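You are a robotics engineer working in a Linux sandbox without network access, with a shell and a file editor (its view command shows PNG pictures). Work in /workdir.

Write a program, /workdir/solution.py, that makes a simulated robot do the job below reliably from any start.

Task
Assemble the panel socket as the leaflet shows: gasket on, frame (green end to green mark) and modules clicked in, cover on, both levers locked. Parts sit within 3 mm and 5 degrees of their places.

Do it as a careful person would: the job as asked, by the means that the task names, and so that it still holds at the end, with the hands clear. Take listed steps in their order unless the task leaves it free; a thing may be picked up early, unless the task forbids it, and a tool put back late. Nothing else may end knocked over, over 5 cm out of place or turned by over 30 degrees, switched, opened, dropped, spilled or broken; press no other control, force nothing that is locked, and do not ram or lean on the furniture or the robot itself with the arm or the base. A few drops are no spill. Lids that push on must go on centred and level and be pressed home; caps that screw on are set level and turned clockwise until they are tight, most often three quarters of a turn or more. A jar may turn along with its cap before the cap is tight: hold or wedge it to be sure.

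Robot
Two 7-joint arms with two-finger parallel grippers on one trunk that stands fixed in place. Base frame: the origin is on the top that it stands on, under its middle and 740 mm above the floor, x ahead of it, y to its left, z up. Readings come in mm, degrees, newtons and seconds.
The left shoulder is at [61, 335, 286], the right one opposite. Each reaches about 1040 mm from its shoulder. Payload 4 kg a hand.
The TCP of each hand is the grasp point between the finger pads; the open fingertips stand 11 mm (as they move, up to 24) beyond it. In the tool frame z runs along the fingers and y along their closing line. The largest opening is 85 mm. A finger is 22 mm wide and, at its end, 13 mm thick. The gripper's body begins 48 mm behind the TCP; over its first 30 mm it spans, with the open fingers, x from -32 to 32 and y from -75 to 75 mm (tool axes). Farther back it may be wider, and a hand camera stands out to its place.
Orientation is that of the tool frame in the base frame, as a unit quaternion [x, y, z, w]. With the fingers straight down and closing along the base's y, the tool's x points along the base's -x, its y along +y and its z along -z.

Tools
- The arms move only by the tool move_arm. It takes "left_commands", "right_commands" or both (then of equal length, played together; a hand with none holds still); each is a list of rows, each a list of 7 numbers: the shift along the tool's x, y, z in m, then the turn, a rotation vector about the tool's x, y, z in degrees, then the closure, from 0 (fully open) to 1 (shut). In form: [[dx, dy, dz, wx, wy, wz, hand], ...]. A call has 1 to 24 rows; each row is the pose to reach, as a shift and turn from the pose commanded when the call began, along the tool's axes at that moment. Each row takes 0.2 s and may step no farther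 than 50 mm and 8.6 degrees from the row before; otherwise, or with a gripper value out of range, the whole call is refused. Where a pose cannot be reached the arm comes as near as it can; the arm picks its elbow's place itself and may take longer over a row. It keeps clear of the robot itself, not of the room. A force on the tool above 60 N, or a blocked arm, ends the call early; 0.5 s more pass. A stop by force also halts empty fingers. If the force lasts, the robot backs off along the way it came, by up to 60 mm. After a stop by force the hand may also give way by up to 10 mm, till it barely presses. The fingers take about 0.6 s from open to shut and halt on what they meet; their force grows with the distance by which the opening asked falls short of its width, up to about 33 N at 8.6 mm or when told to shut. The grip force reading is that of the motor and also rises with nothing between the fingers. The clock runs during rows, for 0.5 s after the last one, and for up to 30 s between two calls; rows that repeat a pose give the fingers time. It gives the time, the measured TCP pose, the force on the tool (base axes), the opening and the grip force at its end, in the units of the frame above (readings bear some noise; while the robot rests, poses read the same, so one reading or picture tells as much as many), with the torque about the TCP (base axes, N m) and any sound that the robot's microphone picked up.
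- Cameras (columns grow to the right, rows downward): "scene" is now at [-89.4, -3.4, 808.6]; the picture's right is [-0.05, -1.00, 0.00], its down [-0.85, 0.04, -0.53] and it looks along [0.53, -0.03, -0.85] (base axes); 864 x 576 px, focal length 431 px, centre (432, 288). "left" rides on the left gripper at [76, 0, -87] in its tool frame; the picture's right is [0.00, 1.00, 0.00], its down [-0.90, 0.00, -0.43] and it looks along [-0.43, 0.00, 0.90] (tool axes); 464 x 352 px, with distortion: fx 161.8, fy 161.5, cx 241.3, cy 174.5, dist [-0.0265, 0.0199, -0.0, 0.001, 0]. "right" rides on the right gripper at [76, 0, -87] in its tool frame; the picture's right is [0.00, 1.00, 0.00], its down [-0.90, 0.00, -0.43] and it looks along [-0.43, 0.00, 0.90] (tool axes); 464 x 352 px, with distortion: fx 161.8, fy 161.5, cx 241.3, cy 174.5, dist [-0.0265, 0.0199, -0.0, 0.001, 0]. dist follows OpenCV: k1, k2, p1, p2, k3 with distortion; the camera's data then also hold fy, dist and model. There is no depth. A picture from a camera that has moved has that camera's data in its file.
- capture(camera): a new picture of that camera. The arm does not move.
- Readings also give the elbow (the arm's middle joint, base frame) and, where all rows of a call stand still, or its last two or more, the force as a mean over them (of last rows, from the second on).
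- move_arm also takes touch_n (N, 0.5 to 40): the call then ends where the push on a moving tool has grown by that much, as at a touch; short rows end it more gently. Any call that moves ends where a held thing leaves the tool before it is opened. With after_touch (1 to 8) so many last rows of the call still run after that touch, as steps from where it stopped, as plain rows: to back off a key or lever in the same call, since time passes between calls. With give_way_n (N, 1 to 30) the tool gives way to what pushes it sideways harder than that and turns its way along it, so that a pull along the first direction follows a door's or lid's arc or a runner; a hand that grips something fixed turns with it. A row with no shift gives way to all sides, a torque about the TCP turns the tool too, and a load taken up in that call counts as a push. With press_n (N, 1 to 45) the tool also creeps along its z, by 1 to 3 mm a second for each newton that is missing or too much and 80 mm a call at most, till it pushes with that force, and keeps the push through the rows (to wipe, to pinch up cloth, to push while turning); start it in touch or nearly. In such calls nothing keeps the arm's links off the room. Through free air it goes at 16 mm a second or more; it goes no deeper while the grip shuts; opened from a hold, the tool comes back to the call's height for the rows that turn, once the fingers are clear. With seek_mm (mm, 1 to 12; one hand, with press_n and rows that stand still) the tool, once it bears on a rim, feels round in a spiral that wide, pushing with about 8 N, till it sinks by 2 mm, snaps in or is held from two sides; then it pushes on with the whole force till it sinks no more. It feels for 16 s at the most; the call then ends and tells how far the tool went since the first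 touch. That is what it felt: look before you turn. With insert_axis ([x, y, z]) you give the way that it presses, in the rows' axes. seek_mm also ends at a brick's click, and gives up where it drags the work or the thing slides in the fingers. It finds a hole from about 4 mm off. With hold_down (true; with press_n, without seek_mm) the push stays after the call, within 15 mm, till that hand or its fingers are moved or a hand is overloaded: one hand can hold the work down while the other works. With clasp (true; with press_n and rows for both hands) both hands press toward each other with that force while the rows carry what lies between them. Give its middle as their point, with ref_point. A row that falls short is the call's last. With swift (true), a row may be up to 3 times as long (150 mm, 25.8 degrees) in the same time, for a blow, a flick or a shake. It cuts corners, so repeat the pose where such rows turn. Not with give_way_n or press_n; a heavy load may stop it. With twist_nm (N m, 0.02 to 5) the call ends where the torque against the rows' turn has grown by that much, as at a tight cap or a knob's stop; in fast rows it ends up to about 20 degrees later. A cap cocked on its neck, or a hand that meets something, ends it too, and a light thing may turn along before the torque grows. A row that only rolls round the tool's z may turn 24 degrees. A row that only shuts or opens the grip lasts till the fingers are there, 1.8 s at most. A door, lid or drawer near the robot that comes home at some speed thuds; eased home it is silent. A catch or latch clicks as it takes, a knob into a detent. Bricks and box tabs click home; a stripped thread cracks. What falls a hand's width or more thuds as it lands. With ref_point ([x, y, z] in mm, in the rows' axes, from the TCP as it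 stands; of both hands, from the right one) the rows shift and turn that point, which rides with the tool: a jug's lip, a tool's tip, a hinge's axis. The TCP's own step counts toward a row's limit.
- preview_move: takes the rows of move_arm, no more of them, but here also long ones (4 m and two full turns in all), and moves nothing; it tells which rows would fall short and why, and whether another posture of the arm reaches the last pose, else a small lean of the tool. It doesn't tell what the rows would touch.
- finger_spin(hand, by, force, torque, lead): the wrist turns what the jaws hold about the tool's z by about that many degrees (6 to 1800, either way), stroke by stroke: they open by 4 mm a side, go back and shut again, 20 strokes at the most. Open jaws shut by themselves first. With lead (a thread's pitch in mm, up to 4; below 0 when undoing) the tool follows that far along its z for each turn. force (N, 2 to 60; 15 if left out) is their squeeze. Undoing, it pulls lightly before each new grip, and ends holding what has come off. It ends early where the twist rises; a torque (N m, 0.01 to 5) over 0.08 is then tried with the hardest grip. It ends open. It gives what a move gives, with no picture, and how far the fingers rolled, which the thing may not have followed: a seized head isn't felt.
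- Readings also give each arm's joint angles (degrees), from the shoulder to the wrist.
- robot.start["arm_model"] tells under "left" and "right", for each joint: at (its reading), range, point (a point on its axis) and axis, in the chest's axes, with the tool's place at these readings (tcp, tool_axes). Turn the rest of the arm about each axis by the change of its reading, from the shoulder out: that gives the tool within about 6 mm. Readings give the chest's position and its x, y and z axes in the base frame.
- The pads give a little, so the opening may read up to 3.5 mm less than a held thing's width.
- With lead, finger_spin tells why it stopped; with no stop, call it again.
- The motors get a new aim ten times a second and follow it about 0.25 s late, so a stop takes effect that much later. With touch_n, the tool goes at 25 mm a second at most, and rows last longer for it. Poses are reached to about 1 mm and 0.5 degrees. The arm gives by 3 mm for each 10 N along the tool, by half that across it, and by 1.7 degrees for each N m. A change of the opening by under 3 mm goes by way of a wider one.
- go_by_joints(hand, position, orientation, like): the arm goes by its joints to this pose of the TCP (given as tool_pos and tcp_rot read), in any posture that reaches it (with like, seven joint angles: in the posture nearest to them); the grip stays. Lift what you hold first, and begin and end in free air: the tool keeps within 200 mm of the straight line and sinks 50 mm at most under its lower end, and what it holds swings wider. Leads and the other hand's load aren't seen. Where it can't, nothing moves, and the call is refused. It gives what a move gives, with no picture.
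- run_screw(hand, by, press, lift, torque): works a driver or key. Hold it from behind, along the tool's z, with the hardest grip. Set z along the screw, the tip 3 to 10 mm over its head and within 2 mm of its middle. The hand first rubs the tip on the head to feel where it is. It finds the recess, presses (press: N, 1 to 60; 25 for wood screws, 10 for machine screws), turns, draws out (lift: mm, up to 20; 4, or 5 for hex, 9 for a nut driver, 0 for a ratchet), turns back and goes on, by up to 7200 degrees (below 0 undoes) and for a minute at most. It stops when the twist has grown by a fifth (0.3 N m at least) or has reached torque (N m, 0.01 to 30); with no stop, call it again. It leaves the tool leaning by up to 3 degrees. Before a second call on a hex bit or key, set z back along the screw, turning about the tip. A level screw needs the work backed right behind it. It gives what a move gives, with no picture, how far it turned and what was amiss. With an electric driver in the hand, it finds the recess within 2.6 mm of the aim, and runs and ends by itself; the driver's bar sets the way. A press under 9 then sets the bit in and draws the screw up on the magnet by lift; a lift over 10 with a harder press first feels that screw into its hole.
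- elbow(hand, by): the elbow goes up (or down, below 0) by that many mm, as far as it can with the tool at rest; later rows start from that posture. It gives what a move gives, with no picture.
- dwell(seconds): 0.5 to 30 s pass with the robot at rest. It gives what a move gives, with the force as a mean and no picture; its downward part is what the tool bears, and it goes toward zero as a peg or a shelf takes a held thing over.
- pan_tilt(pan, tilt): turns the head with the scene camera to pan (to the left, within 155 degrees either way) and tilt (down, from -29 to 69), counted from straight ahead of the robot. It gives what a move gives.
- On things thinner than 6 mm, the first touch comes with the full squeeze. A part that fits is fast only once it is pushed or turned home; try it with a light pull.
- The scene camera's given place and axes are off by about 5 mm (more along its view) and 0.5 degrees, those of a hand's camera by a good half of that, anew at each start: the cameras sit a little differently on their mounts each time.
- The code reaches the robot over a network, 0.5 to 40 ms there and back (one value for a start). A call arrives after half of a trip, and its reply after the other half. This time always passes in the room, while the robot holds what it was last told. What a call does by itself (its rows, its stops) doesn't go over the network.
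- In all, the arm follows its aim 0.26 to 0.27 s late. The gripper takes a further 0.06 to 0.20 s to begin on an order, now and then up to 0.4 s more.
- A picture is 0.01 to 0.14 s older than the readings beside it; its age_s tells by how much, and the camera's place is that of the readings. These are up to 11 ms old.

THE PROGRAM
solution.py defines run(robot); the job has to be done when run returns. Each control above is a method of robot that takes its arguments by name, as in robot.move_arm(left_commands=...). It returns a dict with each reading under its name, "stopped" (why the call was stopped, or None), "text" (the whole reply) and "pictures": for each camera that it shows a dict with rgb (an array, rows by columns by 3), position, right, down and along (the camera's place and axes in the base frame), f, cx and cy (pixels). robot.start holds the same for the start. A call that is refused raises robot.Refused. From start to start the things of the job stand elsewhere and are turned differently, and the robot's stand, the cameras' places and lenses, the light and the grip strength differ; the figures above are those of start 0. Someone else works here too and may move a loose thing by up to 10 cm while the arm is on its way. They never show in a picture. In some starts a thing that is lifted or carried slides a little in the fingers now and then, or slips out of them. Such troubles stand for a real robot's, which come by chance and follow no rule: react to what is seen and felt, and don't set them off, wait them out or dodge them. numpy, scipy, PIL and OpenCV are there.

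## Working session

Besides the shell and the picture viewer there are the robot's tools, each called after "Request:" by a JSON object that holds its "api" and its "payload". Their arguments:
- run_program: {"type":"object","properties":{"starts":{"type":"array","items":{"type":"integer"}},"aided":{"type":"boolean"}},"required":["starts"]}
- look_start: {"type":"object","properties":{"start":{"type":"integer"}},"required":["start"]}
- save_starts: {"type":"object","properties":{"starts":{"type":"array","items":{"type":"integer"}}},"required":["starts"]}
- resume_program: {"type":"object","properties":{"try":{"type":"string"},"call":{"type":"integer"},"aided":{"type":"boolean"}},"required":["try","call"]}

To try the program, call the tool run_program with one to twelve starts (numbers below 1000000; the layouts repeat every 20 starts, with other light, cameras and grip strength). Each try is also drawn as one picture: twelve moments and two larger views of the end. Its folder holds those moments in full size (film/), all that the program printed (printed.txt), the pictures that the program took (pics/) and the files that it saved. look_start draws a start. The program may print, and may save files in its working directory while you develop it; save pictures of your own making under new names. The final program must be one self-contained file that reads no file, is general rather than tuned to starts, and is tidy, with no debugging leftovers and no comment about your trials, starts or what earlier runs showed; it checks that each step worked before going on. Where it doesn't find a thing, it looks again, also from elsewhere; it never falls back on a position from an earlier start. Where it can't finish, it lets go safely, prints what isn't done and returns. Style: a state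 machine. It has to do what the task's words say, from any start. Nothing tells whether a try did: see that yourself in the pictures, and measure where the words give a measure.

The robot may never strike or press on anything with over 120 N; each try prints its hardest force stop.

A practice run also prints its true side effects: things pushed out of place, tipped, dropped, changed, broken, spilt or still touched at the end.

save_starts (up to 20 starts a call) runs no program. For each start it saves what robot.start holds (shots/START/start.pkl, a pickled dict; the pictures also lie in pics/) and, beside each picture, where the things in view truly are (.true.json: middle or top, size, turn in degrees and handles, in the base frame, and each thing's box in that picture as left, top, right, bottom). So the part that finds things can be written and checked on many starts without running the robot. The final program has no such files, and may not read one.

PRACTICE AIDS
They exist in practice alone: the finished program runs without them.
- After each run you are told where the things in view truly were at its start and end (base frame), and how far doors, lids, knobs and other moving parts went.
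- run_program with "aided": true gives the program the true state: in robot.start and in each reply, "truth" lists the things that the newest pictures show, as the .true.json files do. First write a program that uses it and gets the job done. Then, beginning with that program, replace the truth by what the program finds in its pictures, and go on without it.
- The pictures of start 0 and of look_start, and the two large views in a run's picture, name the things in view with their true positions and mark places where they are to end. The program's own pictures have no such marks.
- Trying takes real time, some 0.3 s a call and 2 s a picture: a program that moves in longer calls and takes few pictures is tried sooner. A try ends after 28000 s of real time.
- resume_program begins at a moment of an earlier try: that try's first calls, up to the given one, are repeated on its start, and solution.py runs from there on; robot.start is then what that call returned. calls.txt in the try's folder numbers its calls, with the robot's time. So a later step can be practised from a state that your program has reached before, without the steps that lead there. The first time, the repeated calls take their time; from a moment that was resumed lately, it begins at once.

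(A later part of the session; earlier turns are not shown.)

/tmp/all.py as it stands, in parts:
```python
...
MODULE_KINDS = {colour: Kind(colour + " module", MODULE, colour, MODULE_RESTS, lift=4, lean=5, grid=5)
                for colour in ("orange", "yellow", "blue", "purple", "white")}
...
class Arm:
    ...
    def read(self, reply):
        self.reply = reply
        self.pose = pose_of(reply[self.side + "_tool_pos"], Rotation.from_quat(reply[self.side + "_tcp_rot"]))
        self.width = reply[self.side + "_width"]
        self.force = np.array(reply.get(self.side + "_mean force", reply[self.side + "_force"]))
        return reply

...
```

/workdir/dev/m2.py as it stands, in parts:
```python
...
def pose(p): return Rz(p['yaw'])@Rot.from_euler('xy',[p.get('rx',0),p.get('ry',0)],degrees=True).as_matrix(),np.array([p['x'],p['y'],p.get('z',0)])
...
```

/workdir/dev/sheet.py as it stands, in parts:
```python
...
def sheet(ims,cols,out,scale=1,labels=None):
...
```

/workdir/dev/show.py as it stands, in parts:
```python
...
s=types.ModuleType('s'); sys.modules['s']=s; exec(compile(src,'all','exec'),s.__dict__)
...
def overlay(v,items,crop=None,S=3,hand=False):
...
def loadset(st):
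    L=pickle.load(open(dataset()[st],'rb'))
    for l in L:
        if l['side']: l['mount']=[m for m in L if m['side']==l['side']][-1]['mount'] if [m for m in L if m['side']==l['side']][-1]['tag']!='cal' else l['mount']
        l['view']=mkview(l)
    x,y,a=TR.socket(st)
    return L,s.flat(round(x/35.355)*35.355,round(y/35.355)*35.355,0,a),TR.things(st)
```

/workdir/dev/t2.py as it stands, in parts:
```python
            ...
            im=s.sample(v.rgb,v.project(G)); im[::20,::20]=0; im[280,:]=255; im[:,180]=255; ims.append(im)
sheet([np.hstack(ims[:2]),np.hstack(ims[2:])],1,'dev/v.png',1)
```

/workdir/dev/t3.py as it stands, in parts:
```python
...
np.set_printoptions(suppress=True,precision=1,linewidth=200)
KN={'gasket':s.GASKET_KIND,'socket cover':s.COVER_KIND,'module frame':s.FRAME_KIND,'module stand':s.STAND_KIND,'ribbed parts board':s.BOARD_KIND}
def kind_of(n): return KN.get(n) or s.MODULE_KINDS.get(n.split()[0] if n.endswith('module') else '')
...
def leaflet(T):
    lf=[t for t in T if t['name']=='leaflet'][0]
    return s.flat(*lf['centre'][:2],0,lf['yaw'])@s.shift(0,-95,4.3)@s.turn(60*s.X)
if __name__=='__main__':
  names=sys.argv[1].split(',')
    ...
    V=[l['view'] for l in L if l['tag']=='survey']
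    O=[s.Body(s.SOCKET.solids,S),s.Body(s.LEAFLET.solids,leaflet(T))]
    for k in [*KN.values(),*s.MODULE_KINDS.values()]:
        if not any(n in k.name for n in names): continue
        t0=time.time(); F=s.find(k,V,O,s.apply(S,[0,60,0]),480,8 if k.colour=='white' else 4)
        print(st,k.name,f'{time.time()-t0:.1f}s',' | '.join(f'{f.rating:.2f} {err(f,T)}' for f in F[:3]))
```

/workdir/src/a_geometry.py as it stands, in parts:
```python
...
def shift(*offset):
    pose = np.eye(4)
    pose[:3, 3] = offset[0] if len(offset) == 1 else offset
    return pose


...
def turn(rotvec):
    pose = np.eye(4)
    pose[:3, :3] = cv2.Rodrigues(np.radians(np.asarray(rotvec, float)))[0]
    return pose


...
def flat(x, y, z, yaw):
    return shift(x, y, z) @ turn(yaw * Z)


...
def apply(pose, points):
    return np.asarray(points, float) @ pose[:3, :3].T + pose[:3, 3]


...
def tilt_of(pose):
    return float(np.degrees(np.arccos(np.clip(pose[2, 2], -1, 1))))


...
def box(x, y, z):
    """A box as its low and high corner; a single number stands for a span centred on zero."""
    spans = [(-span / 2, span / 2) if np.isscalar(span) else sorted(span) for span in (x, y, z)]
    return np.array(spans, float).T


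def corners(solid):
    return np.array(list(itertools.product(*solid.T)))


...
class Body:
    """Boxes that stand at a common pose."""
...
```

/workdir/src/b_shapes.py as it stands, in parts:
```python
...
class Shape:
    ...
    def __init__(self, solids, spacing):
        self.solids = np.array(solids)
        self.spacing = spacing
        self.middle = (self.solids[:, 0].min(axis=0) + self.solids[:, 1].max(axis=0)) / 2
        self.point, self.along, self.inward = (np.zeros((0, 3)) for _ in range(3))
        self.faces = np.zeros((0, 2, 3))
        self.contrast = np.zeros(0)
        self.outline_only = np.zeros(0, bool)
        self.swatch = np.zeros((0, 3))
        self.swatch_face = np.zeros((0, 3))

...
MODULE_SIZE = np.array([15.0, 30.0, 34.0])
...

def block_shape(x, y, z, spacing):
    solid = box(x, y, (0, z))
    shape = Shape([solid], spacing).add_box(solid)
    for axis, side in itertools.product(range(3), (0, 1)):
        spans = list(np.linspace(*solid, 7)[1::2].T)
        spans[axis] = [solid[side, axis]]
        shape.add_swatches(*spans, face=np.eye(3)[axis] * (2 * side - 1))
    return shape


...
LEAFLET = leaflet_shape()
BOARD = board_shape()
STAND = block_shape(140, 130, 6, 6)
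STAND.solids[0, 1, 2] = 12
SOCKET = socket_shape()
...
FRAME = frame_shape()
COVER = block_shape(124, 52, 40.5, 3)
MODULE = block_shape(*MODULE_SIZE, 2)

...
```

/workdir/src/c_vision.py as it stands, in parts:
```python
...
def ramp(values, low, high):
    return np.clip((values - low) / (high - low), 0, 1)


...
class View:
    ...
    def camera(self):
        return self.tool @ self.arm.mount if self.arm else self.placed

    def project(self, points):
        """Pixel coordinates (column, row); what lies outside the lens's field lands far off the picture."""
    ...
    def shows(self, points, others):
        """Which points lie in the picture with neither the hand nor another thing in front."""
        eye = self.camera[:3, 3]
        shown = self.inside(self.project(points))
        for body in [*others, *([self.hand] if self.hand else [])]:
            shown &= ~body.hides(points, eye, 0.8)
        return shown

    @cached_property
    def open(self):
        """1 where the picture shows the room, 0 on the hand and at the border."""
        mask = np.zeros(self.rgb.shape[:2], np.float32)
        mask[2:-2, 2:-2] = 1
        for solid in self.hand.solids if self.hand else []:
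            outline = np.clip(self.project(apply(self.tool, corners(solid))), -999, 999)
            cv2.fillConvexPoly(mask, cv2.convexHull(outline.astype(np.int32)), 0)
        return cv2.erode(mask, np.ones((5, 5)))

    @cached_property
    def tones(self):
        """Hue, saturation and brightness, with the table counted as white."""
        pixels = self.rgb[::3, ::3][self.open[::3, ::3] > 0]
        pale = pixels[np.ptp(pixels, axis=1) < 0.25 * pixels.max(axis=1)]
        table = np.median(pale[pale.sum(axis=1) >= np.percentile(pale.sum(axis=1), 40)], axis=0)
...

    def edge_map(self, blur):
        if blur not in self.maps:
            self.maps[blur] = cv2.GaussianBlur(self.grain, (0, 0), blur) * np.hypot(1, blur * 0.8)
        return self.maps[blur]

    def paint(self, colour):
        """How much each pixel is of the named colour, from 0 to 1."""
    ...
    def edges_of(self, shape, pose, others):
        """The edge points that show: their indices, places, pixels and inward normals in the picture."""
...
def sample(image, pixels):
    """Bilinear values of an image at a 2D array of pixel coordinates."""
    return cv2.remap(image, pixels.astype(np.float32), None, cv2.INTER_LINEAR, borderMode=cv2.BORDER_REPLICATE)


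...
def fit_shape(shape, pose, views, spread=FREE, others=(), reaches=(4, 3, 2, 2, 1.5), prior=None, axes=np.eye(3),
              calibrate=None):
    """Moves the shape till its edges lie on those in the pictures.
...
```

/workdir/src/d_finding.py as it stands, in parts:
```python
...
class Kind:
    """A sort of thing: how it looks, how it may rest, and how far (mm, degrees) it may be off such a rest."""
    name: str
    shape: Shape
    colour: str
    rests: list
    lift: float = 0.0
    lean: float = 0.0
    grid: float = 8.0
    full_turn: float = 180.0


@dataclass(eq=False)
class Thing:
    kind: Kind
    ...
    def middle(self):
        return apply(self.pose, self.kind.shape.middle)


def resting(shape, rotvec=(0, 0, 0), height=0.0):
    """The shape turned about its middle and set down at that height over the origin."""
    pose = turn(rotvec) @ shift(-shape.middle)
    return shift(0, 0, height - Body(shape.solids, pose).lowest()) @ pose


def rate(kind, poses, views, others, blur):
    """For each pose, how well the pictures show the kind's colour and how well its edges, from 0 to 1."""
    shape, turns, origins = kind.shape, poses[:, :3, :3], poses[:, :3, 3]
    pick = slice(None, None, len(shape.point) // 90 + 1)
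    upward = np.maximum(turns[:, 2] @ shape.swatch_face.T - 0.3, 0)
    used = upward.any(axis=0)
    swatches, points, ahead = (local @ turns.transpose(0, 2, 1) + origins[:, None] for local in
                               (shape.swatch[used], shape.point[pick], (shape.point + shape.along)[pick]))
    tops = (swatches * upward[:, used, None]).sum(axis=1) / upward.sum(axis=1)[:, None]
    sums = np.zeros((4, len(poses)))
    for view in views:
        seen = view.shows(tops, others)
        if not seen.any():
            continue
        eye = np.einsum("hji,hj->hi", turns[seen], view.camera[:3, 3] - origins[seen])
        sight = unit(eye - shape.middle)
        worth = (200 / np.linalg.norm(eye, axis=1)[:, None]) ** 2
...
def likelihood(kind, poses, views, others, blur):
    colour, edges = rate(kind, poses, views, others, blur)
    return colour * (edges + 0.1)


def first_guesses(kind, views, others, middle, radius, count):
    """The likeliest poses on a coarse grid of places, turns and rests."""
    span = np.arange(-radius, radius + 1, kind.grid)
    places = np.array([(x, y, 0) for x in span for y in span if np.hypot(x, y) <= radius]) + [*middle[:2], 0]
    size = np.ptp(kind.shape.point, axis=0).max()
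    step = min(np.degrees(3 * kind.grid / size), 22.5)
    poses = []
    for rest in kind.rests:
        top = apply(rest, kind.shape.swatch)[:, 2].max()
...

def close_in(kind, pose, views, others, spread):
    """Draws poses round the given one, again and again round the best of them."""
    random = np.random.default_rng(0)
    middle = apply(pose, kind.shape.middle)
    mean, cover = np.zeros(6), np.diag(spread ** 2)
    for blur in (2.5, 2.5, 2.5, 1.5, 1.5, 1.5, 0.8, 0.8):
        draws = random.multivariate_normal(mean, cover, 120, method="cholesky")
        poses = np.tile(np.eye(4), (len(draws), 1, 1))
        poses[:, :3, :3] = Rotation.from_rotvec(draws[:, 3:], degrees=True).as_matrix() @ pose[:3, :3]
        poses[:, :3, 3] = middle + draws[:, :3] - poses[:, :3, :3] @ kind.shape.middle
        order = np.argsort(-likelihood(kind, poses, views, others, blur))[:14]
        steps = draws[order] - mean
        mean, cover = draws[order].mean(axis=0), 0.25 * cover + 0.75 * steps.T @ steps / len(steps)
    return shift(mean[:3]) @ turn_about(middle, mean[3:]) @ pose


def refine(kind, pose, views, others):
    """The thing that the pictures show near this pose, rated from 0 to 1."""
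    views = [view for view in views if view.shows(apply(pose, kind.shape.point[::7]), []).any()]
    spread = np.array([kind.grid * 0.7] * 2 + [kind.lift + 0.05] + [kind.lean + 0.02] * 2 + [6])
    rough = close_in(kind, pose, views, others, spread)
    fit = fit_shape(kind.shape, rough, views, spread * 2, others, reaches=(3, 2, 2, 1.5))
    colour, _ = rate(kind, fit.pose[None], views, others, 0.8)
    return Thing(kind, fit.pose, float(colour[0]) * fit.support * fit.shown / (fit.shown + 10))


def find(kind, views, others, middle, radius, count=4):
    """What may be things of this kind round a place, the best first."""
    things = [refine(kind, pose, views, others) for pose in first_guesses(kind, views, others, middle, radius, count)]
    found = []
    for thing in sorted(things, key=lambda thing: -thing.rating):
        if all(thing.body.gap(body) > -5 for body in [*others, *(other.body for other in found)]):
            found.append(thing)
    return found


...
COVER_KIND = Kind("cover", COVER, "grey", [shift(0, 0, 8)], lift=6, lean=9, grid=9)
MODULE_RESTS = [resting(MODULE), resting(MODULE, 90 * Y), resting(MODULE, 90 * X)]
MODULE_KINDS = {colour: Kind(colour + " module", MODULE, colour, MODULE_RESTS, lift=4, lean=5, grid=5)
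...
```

```bash
cd /workdir; python3 - <<'E'
p='src/d_finding.py'; t=open(p).read()
a=t.index('def first_guesses'); b=t.index('def close_in')
t=t[:a]+'''def blobs(kind, rest, views, others, middle, radius, count):
    """The places where most of the kind's colour shows at the height of its top."""
    span = np.arange(-radius, radius + 1, kind.grid)
    top = apply(rest, kind.shape.swatch)[:, 2].max()
    grid = np.dstack(np.meshgrid(span + middle[0], span + middle[1], top))
    sums = np.zeros((2, len(span), len(span)))
    for view in views:
        pixels = view.project(grid)
        weight = sample(view.open, pixels) * (200 / np.linalg.norm(grid - view.camera[:3, 3], axis=2)) ** 2
        share = sample(view.paint(kind.colour), pixels) * (sample(view.busy, pixels) if kind.shape.size < 50 else 1)
        hit = weight * share > 0.01
        weight[hit] *= view.shows(grid[hit], others)
        sums += weight * share, weight
    promise = cv2.GaussianBlur(sums[0] / (sums[1] + 0.02), (0, 0), kind.shape.size / 5 / kind.grid)
    peaks = (promise >= cv2.dilate(promise, np.ones((3, 3)))) & (promise > 0.03) & (np.hypot(span, span[:, None]) <= radius)
    return grid[peaks][np.argsort(-promise[peaks])[:count]] * [1, 1, 0]


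def first_guesses(kind, views, others, middle, radius, count):
    """Round each blob, the likeliest pose on a coarse grid of places and turns; the best ones first."""
    span = np.arange(-3, 4) * kind.grid
    offsets = np.array([(x, y, 0) for x in span for y in span if np.hypot(x, y) <= max(kind.shape.size / 4, 10)])
    turns = [turn(yaw * Z) for yaw in np.arange(0, kind.full_turn, min(180 * kind.grid / kind.shape.size, 22.5))]
    guesses = []
    for rest in kind.rests:
        pattern = np.array([shift(offset) @ spin @ rest for offset in offsets for spin in turns])
        for place in blobs(kind, rest, views, others, middle, radius, 2 * count):
            poses = shift(place) @ pattern
            scores = likelihood(kind, poses, views, others, 2.5)
            guesses.append((scores.max(), poses[np.argmax(scores)]))
    return [pose for score, pose in sorted(guesses, key=lambda guess: -guess[0])[:count] if score > 0.08]


'''+t[b:]
t=t.replace("upward.sum(axis=1)[:, None]","(upward.sum(axis=1)[:, None] + 1e-9)").replace("len(shape.point) // 90 + 1","len(shape.point) // 64 + 1")
open(p,'w').write(t)
p='src/b_shapes.py'; t=open(p).read()
t=t.replace('''        self.middle = (self.solids[:, 0].min(axis=0) + self.solids[:, 1].max(axis=0)) / 2
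''','''        low, high = self.solids[:, 0].min(axis=0), self.solids[:, 1].max(axis=0)
        self.middle, self.size = (low + high) / 2, max(high - low)
''')
open(p,'w').write(t)
p='src/c_vision.py'; t=open(p).read()
t=t.replace('''    def edge_map(self''','''    @cached_property
    def busy(self):
        """How much edges of several directions meet round each pixel, from 0 to 1."""
        strength = cv2.GaussianBlur(np.linalg.norm(self.grain, axis=2), (0, 0), 6)
        mixed = strength - np.linalg.norm(cv2.GaussianBlur(self.grain, (0, 0), 6), axis=2)
        return ramp(mixed, 0.02, 0.25)

    def edge_map(self''')
open(p,'w').write(t)
p='dev/t3.py'; t=open(p).read()
t=t.replace("O=[s.Body(s.SOCKET.solids,S),","O=[RB,s.Body(s.SOCKET.solids,S),")
t=t.replace("if __name__","""RB=s.Body(np.array([s.box(100,100,(0,100)),s.box((-130,110),70,(100,170)),s.box((-150,30),90,(100,700)),s.box((10,110),(280,380),(0,340)),s.box((10,110),(-280,-380),(0,340))]),np.eye(4))
if __name__""")
t=t.replace("for k in [*KN.values(),","for k in [*list(KN.values())[::-1],").replace("        if not any(n in k.name for n in names): continue\n","")
t=t.replace("        print(st,k.name","        O+=[f.body for f in F[:2 if k.colour=='white' else 1] if f.rating>.3]\n        if any(n in k.name for n in names): print(st,k.name").replace("F[:3]","F[:3 if k.colour=='white' else 2]")
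open(p,'w').write(t)
E
python3 dev/t3.py a,e 0,3,10
```

```text
0 board 1.7s 0.39 n/a
0 stand 1.7s 0.68 d1.2,z-3,y-0,t0 | 0.02 FALSE[380. 124.   3.]
0 frame 3.3s 0.65 d2.0,z-1,y0,t0 | 0.21 FALSE[536.  23.  16.]
0 cover 2.4s 0.74 d0.7,z-3,y0,t-0 | 0.21 FALSE[819.  92.  38.]
0 gasket 3.4s 0.75 d0.5,z-1,y-0,t1 | 0.75 d0.4,z-1,y-0,t1
0 orange module 3.6s 0.67 d0.6,z-1,y-1,t1
0 yellow module 2.5s 0.74 d0.6,z-1,y-1,t1
0 blue module 2.2s 0.49 d1.0,z-2,y5,t82
0 purple module 2.2s 0.52 d0.2,z1,y-2,t79
0 white module 6.9s 0.69 d0.8,z1,y4,t2 | 0.65 d0.4,z-2,y1,t1 | 0.21 FALSE[ 363. -190.   19.]
3 board 1.5s 0.66 d0.2,z-0,y0,t0
3 stand 2.2s 0.76 d0.7,z-3,y0,t0
3 frame 3.3s 0.51 d16.0,z0,y-0,t5
3 cover 3.1s 0.72 d2.0,z-2,y-0,t-0
3 gasket 3.2s 0.21 FALSE[ 581. -174.   17.]
3 orange module 3.7s 0.67 d1.2,z-0,y-1,t1
3 yellow module 2.6s 0.76 d1.5,z-0,y0,t0 | 0.38 FALSE[349. 246.  16.]
3 blue module 1.6s 0.49 d0.7,z-1,y0,t0
3 purple module 2.8s 0.47 d1.4,z0,y-2,t1
3 white module 6.1s 0.84 d1.1,z-1,y-83,t-0 | 0.57 d1.6,z-1,y1,t9 | 0.21 FALSE[213. 276.  13.]
10 board 1.7s 0.66 d0.7,z0,y0,t0
10 stand 1.5s 0.63 d0.9,z-3,y0,t0
10 frame 3.2s 0.51 d1.6,z-2,y-0,t0
10 cover 2.3s 0.58 d0.8,z-3,y-0,t0 | 0.00 FALSE[886. 105.  41.]
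10 gasket 3.9s 0.78 d0.3,z-1,y0,t1
10 orange module 3.3s 0.48 d0.4,z-1,y1,t1
10 yellow module 3.1s 0.70 d0.4,z-1,y1,t4 | 0.49 FALSE[726. 167.  51.]
10 blue module 2.2s 0.37 d2.6,z0,y-1,t90
10 purple module 2.1s 0.53 d0.4,z-2,y-1,t-2
10 white module 7.6s 0.65 d0.7,z-2,y-3,t1 | 0.63 d0.8,z-2,y1,t2 | 0.18 FALSE[573.  49.  18.]
```

```bash
cd /workdir; python3 - <<'E'
p='src/d_finding.py'; t=open(p).read()
a=t.index('def blobs'); b=t.index('def close_in')
t=t[:a]+'''def blobs(kind, rest, views, others, middle, radius, count):
    """The places where most of the kind's colour shows, in its form and at the height of its top."""
    cell = 3.0
    span = np.arange(-radius - kind.shape.size / 2, radius + kind.shape.size / 2, cell)
    swatches = apply(rest, kind.shape.swatch[kind.shape.swatch_face @ rest[2, :3] > 0.7])
    grid = np.dstack(np.meshgrid(span + middle[0], span + middle[1], swatches[:, 2].mean()))
    sums = np.zeros((2, len(span), len(span)))
    for view in views:
        pixels = view.project(grid)
        weight = sample(view.open, pixels) * (200 / np.linalg.norm(grid - view.camera[:3, 3], axis=2)) ** 2
        share = sample(view.paint(kind.colour), pixels) * (sample(view.busy, pixels) if kind.shape is MODULE else 1)
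        hit = weight * share > 0.02
        weight[hit] *= view.shows(grid[hit], others)
        sums += weight * share, weight
    colour = cv2.GaussianBlur(sums[0] / (sums[1] + 0.02), (0, 0), 1.2)
    promise = np.zeros_like(colour)
    for spin in kind.turns():
        shifts = np.round(apply(spin, swatches)[:, 1::-1] / cell).astype(int)
        promise = np.maximum(promise, sum(np.roll(colour, -offset, (0, 1)) for offset in shifts) / len(shifts))
    around = np.ones((int(kind.shape.size / 4 / cell) * 2 + 3,) * 2)
    peaks = (promise >= cv2.dilate(promise, around)) & (promise > 0.08) & (np.hypot(span, span[:, None]) <= radius)
    return grid[peaks][np.argsort(-promise[peaks])[:count]] * [1, 1, 0]


def first_guesses(kind, views, others, middle, radius, count):
    """Round each blob, the likeliest pose on a coarse grid of places and turns; the best ones first."""
    steps = [(x, y, 0) for x in range(-2, 3) for y in range(-2, 3) if abs(x * y) < 4]
    guesses = []
    for rest in kind.rests:
        pattern = np.array([shift(np.multiply(step, kind.grid)) @ spin @ rest for step in steps for spin in kind.turns()])
        for place in blobs(kind, rest, views, others, middle, radius, 2 * count):
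            poses = shift(place) @ pattern
            scores = likelihood(kind, poses, views, others, 2.5)
            guesses.append((scores.max(), poses[np.argmax(scores)]))
    guesses.sort(key=lambda guess: -guess[0])
    return [pose for score, pose in guesses[:count] if score > 0.1]


'''+t[b:]
t=t.replace('''    full_turn: float = 180.0
''','''    full_turn: float = 180.0

    def turns(self):
        return [turn(yaw * Z) for yaw in np.arange(0, self.full_turn, min(180 * self.grid / self.shape.size, 22.5))]
''')
a=t.index('def refine'); b=t.index('def find(')
t=t[:a]+'''def spill(kind, pose, views, others):
    """How much of the kind's colour shows just outside its outline."""
    shares = []
    for view in views:
        _, _, pixels, normals = view.edges_of(kind.shape, pose, others)
        outline = cv2.convexHull(view.project(apply(pose, corners(kind.shape.solids[0]))).astype(np.float32))
        beside = [point for point in pixels - 4 * normals if cv2.pointPolygonTest(outline, point, True) < -3]
        shares += list(sample(view.paint(kind.colour), np.array([beside]))[0]) if beside else []
    return float(np.mean(shares)) if shares else 0.0


def fit_thing(kind, pose, views, others, spread, **options):
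    """The thing whose edges lie nearest to this pose, rated from 0 to 1."""
    fit = fit_shape(kind.shape, pose, views, spread, others, **{"reaches": (3, 2, 2, 1.5), **options})
    colour = rate(kind, fit.pose[None], views, others, 0.8)[0][0]
    if kind.shape is MODULE and kind.colour != "white":
        colour *= 1 - spill(kind, fit.pose, views, others)
    return Thing(kind, fit.pose, float(colour * fit.support * fit.shown / (fit.shown + 10)))


def refine(kind, pose, views, others):
    """The thing that the pictures show near this pose."""
    views = [view for view in views if view.shows(apply(pose, kind.shape.point[::7]), []).any()]
    spread = np.array([kind.grid * 0.7] * 2 + [kind.lift + 0.05] + [kind.lean + 0.02] * 2 + [6])
    thing = fit_thing(kind, close_in(kind, pose, views, others, spread), views, others, spread * 2)
    slides = (-17.5, 17.5) if kind.shape is FRAME else ()
    rivals = [fit_thing(kind, thing.pose @ shift(slide * X), views, others, spread * 2) for slide in slides]
    return max([thing, *rivals], key=lambda rival: rival.rating)


'''+t[b:]
t=t.replace("MODULE_RESTS = [resting(MODULE), resting(MODULE, 90 * Y), resting(MODULE, 90 * X)]","MODULE_RESTS = [resting(MODULE), resting(MODULE, 90 * Y)]")
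open(p,'w').write(t)
p='src/b_shapes.py'; t=open(p).read()
t=t.replace("""        spans = list(np.linspace(*solid, 7)[1::2].T)
""","""        spans = list(np.linspace(solid[0] + inset, solid[1] - inset, 3).T)
""").replace("def block_shape(x, y, z, spacing):","def block_shape(x, y, z, spacing, inset):")
t=t.replace("block_shape(140, 130, 6, 6)","block_shape(140, 130, 6, 6, 10)").replace("block_shape(124, 52, 40.5, 3)","block_shape(124, 52, 40.5, 3, 7)").replace("block_shape(*MODULE_SIZE, 2)","block_shape(*MODULE_SIZE, 2, 2.2)")
open(p,'w').write(t)
E
(python3 dev/t3.py a,e 0,3,10,2,4,5 > /tmp/a.txt &  python3 dev/t3.py a,e 7,8,13,14,15,16 > /tmp/b.txt; wait); cat > dev/tab.py <<'E'
import sys,re
rows={}
for f in sys.argv[1:]:
    for l in open(f):
        m=re.match(r'(\d+) (.*?) ([\d.]+)s (.*)',l); 
        if not m: print(l.strip()); continue
        st,n,t,r=m.groups(); r=re.sub(r'FALSE\[.*?\]','F',r)
        rows.setdefault(n,[]).append(f'{st}: {r}'); rows.setdefault('time '+n,[]).append(float(t))
for n,r in rows.items():
    if not n.startswith('time'): print(n,round(sum(rows['time '+n])/len(r),1),'s ;',' ; '.join(r))
E
python3 dev/tab.py /tmp/a.txt /tmp/b.txt
```

```text
board 1.8 s ; 0: 0.39 n/a ; 3: 0.66 d0.2,z-0,y0,t0 ; 10: 0.67 d0.7,z0,y0,t0 ; 2: 0.53 d0.4,z-0,y-0,t0 ; 4: 0.49 d2.3,z0,y1,t0 ; 5: 0.58 d0.2,z0,y-0,t0 ; 7: 0.67 d0.1,z0,y0,t0 ; 8: 0.43 d0.5,z0,y-0,t0 ; 13: 0.54 d0.2,z0,y0,t0 ; 14: 0.46 d0.4,z0,y-0,t0 ; 15: 0.43 d0.7,z0,y0,t0 ; 16: 0.63 d0.4,z0,y-0,t0
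stand 1.9 s ; 0: 0.69 d1.2,z-3,y-0,t0 ; 3: 0.74 d0.7,z-3,y0,t0 ; 10: 0.63 d0.9,z-3,y0,t0 ; 2: 0.79 d0.2,z-3,y-0,t0 ; 4: 0.79 d1.0,z-3,y-0,t0 ; 5: 0.86 d0.8,z-3,y-0,t0 ; 7: 0.73 d0.9,z-3,y0,t0 ; 8: 0.82 d0.7,z-3,y-0,t0 ; 13: 0.86 n/a ; 14: 0.87 d0.8,z-3,y0,t0 ; 15: 0.79 d0.1,z-3,y-0,t0 ; 16: 0.81 d0.9,z-3,y-0,t0
frame 4.2 s ; 0: 0.64 d2.0,z-1,y0,t0 ; 3: 0.56 d2.1,z-2,y-0,t5 ; 10: 0.51 d1.6,z-2,y-0,t0 ; 2: 0.56 d6.3,z-9,y1,t3 ; 4: 0.57 d1.2,z-1,y-0,t3 ; 5: 0.66 d1.0,z-1,y1,t1 ; 7: 0.81 d1.2,z-2,y-0,t1 ; 8: 0.64 d1.7,z-1,y0,t1 ; 13: 0.70 d1.6,z0,y-0,t4 ; 14: 0.69 d1.1,z-0,y-0,t3 ; 15: 0.63 d1.3,z-2,y0,t5 ; 16: 0.64 d1.8,z-2,y0,t1
cover 3.6 s ; 0: 0.75 d0.7,z-3,y0,t-0 | 0.42 F ; 3: 0.72 d2.0,z-2,y-0,t-0 | 0.19 F ; 10: 0.56 d0.8,z-3,y-0,t0 | 0.17 F ; 2: 0.74 d1.1,z-3,y0,t-2 | 0.16 F ; 4: 0.79 d0.4,z-1,y-0,t-1 | 0.47 F ; 5: 0.84 d0.4,z-2,y0,t0 | 0.62 F ; 7: 0.33 d15.1,z-2,y-3,t-13 | 0.05 F ; 8: 0.20 F | 0.17 F ; 13: 0.80 d0.6,z-2,y0,t-0 | 0.19 F ; 14: 0.81 d0.3,z-1,y-0,t-1 | 0.40 F ; 15: 0.71 d0.4,z-3,y0,t1 | 0.13 F ; 16: 0.69 d0.3,z-2,y0,t-0 | 0.50 F
gasket 3.1 s ; 0: 0.75 d0.4,z-1,y-0,t1 ; 3: 0.75 d0.9,z-1,y0,t1 | 0.19 F ; 10: 0.78 d0.3,z-1,y0,t1 ; 2: 0.89 d0.4,z-1,y-0,t1 | 0.20 F ; 4: 0.50 d0.3,z-0,y-0,t1 | 0.17 F ; 5: 0.88 d0.1,z-2,y0,t1 | 0.13 F ; 7: 0.92 d0.6,z-2,y0,t0 ; 8: 0.92 d0.5,z-2,y-0,t0 | 0.14 F ; 13: 0.87 d0.3,z-1,y0,t1 | 0.13 F ; 14: 0.81 d0.3,z-1,y-0,t1 | 0.13 F ; 15: 0.75 d0.4,z-0,y0,t0 ; 16: 0.75 d0.9,z-1,y-0,t1
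orange module 2.3 s ; 0: 0.65 d0.6,z-1,y-1,t1 ; 3: 0.66 d1.2,z-0,y-1,t1 ; 10: 0.49 d0.4,z-1,y1,t1 ; 2: 0.76 d0.3,z-0,y2,t0 ; 4: 0.78 d1.5,z-0,y1,t2 ; 5: 0.77 d0.7,z-1,y0,t0 ; 7: 0.77 d0.1,z0,y-1,t2 ; 8: 0.76 d3.5,z-9,y-1,t1 ; 13: 0.76 d0.3,z-1,y1,t2 ; 14: 0.76 d0.4,z-0,y1,t2 ; 15: 0.80 d0.2,z0,y-0,t2 ; 16: 0.74 d1.0,z-0,y0,t1
yellow module 3.0 s ; 0: 0.70 d0.6,z-1,y-1,t1 ; 3: 0.71 d1.5,z-0,y0,t0 | 0.08 F ; 10: 0.63 d0.4,z-1,y1,t4 | 0.14 F ; 2: 0.79 d0.6,z0,y-1,t2 | 0.11 F ; 4: 0.63 d1.1,z0,y0,t2 | 0.22 F ; 5: 0.75 d0.6,z-0,y2,t1 | 0.11 F ; 7: 0.76 d0.1,z-1,y0,t2 | 0.09 F ; 8: 0.78 d0.3,z-0,y2,t1 ; 13: 0.75 d0.5,z-1,y1,t2 | 0.11 F ; 14: 0.79 d0.4,z-1,y0,t1 | 0.05 F ; 15: 0.71 d0.5,z-1,y-0,t1 | 0.10 F ; 16: 0.79 d0.9,z-1,y-1,t1 | 0.11 F
blue module 2.0 s ; 0: 0.54 d0.5,z-1,y1,t1 ; 3: 0.61 d0.7,z-1,y1,t1 ; 10: 0.47 d0.9,z-1,y-0,t0 ; 2: 0.44 d0.3,z0,y0,t0 ; 4: 0.45 d0.9,z-0,y-0,t1 ; 5: 0.56 d0.8,z-0,y0,t1 ; 7:  ; 8: 0.56 d0.2,z-1,y1,t1 ; 13: 0.70 d0.2,z-1,y-0,t1 ; 14: 0.52 d0.3,z-0,y2,t0 ; 15: 0.82 d0.6,z-1,y-0,t-1 ; 16: 0.48 d0.4,z0,y2,t1
purple module 2.4 s ; 0: 0.49 d0.7,z-0,y1,t1 ; 3: 0.44 d1.4,z0,y-2,t1 ; 10: 0.54 d0.4,z-2,y-1,t-1 ; 2: 0.54 d0.9,z-0,y0,t1 ; 4: 0.46 d0.6,z0,y1,t0 ; 5: 0.53 d0.4,z-1,y-1,t0 ; 7: 0.54 d0.4,z-1,y1,t1 ; 8: 0.54 d0.6,z-1,y2,t0 ; 13: 0.55 d0.6,z-0,y0,t1 ; 14: 0.43 d5.1,z-11,y1,t1 ; 15: 0.45 d0.3,z0,y-1,t1 ; 16: 0.44 d0.9,z-1,y-0,t1
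white module 7.2 s ; 0: 0.69 d0.8,z1,y4,t2 | 0.61 d0.4,z-2,y1,t1 | 0.16 F ; 3: 0.82 d1.1,z-1,y-84,t-0 | 0.60 d1.6,z-1,y1,t9 | 0.17 F ; 10: 0.65 d0.8,z-2,y1,t2 | 0.65 d0.7,z-2,y-3,t1 | 0.25 F ; 2: 0.77 d0.4,z-1,y0,t1 | 0.72 d0.0,z-1,y0,t1 | 0.15 F ; 4: 0.68 d0.5,z-0,y1,t1 | 0.66 d0.4,z-0,y1,t1 | 0.23 F ; 5: 0.80 d1.2,z-1,y1,t1 | 0.78 d1.1,z-1,y2,t2 | 0.66 F ; 7: 0.77 d1.0,z-1,y-0,t1 | 0.72 d0.7,z-1,y2,t2 | 0.15 F ; 8: 0.81 d0.5,z-0,y1,t1 | 0.76 d0.2,z-1,y1,t0 | 0.57 F ; 13: 0.86 d0.4,z-0,y-1,t1 | 0.75 d1.2,z-0,y-1,t1 | 0.16 F ; 14: 0.79 d0.3,z-0,y1,t1 | 0.78 d0.3,z-1,y1,t0 | 0.23 F ; 15: 0.75 d0.3,z-1,y-0,t0 | 0.71 d0.7,z-0,y-1,t1 | 0.29 F ; 16: 0.75 d0.9,z-1,y0,t1 | 0.69 d4.2,z-3,y-0,t12 | 0.22 F
```

```bash
cd /workdir; cat > dev/t4.py <<'E'
import sys,time; sys.path.insert(0,'dev')
from t3 import *
ims=[]
def crops(V,th,n=2):
    V=sorted(V,key=lambda v:-len(v.edges_of(th.kind.shape,th.pose,[])[0]))[:n]
    for v in V:
        q=np.clip(v.project(th.middle).astype(int),[60,60],[404,292]); ims.append(overlay(v,[(th.kind.shape,th.pose)],(q[0]-60,q[1]-60,q[0]+60,q[1]+60),3)[::1])
for st,k,i in ((5,s.COVER_KIND,1),(16,s.COVER_KIND,1),(7,s.COVER_KIND,0),(8,s.COVER_KIND,-1),(5,s.MODULE_KINDS['white'],2)):
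    L,S,T=loadset(st)
    V=[l['view'] for l in L if l['tag']=='survey']
    O=[RB,s.Body(s.SOCKET.solids,S),s.Body(s.LEAFLET.solids,leaflet(T))]
    for kk in [*list(KN.values())[::-1],*s.MODULE_KINDS.values()]:
        F=s.find(kk,V,O,s.apply(S,[0,60,0]),480,8 if kk.colour=='white' else 4)
        if kk is k: break
        O+=[f.body for f in F[:1] if f.rating>.3]
    print(st,[(round(f.rating,2),f.middle,s.tilt_of(f.pose)) for f in F[:3]])
    if i<0:
        t=[t for t in T if t['name']=='socket cover'][0]; th=s.Thing(k,s.flat(*t['centre'][:2],7,t['yaw'])); print(s.blobs(k,k.rests[0],V,O,s.apply(S,[0,60,0]),480,8))
    else: th=F[i]
    crops(V,th)
sheet(ims,4,'dev/v.png',1)
E
python3 dev/t4.py
```

```text
5 [(0.84, array([258.7, 145.7,  28.5]), 9.351258141839995), (0.62, array([583.2, 148.9,  35.2]), 12.790667975622629), (0.54, array([441.9, 287.8,  41.7]), 13.824768686411515)]
16 [(0.69, array([453. , -60.3,  25.3]), 15.865388294511575), (0.5, array([426.2, 305.1,  36.4]), 11.937768899942414)]
7 [(0.33, array([396.9, -56.6,  25.8]), 5.953469387984922), (0.05, array([ 557.9, -566.4,   25.4]), 12.606882957594554)]
8 [(0.2, array([ 87.4, -74.7,  14.5]), 11.131044801299256), (0.17, array([ 619.3, -149.7,   33.9]), 21.574289948824525)]
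[[ 275.9   40.2    0. ]
 [ 101.9  -55.8    0. ]
 [ 428.9 -421.8    0. ]
 [ 107.9    7.2    0. ]
 [ 398.9 -250.8    0. ]
 [ 626.9 -154.8    0. ]
 [ 677.9 -211.8    0. ]
 [ 626.9  -55.8    0. ]]
5 [(0.8, array([ 632.6, -119.1,   15.8]), 1.0264383352603916), (0.78, array([ 575.2, -316.1,   16.1]), 2.3127232608365422), (0.66, array([ 142.8, -207.3,   19.5]), 26.90034536360064)]
```

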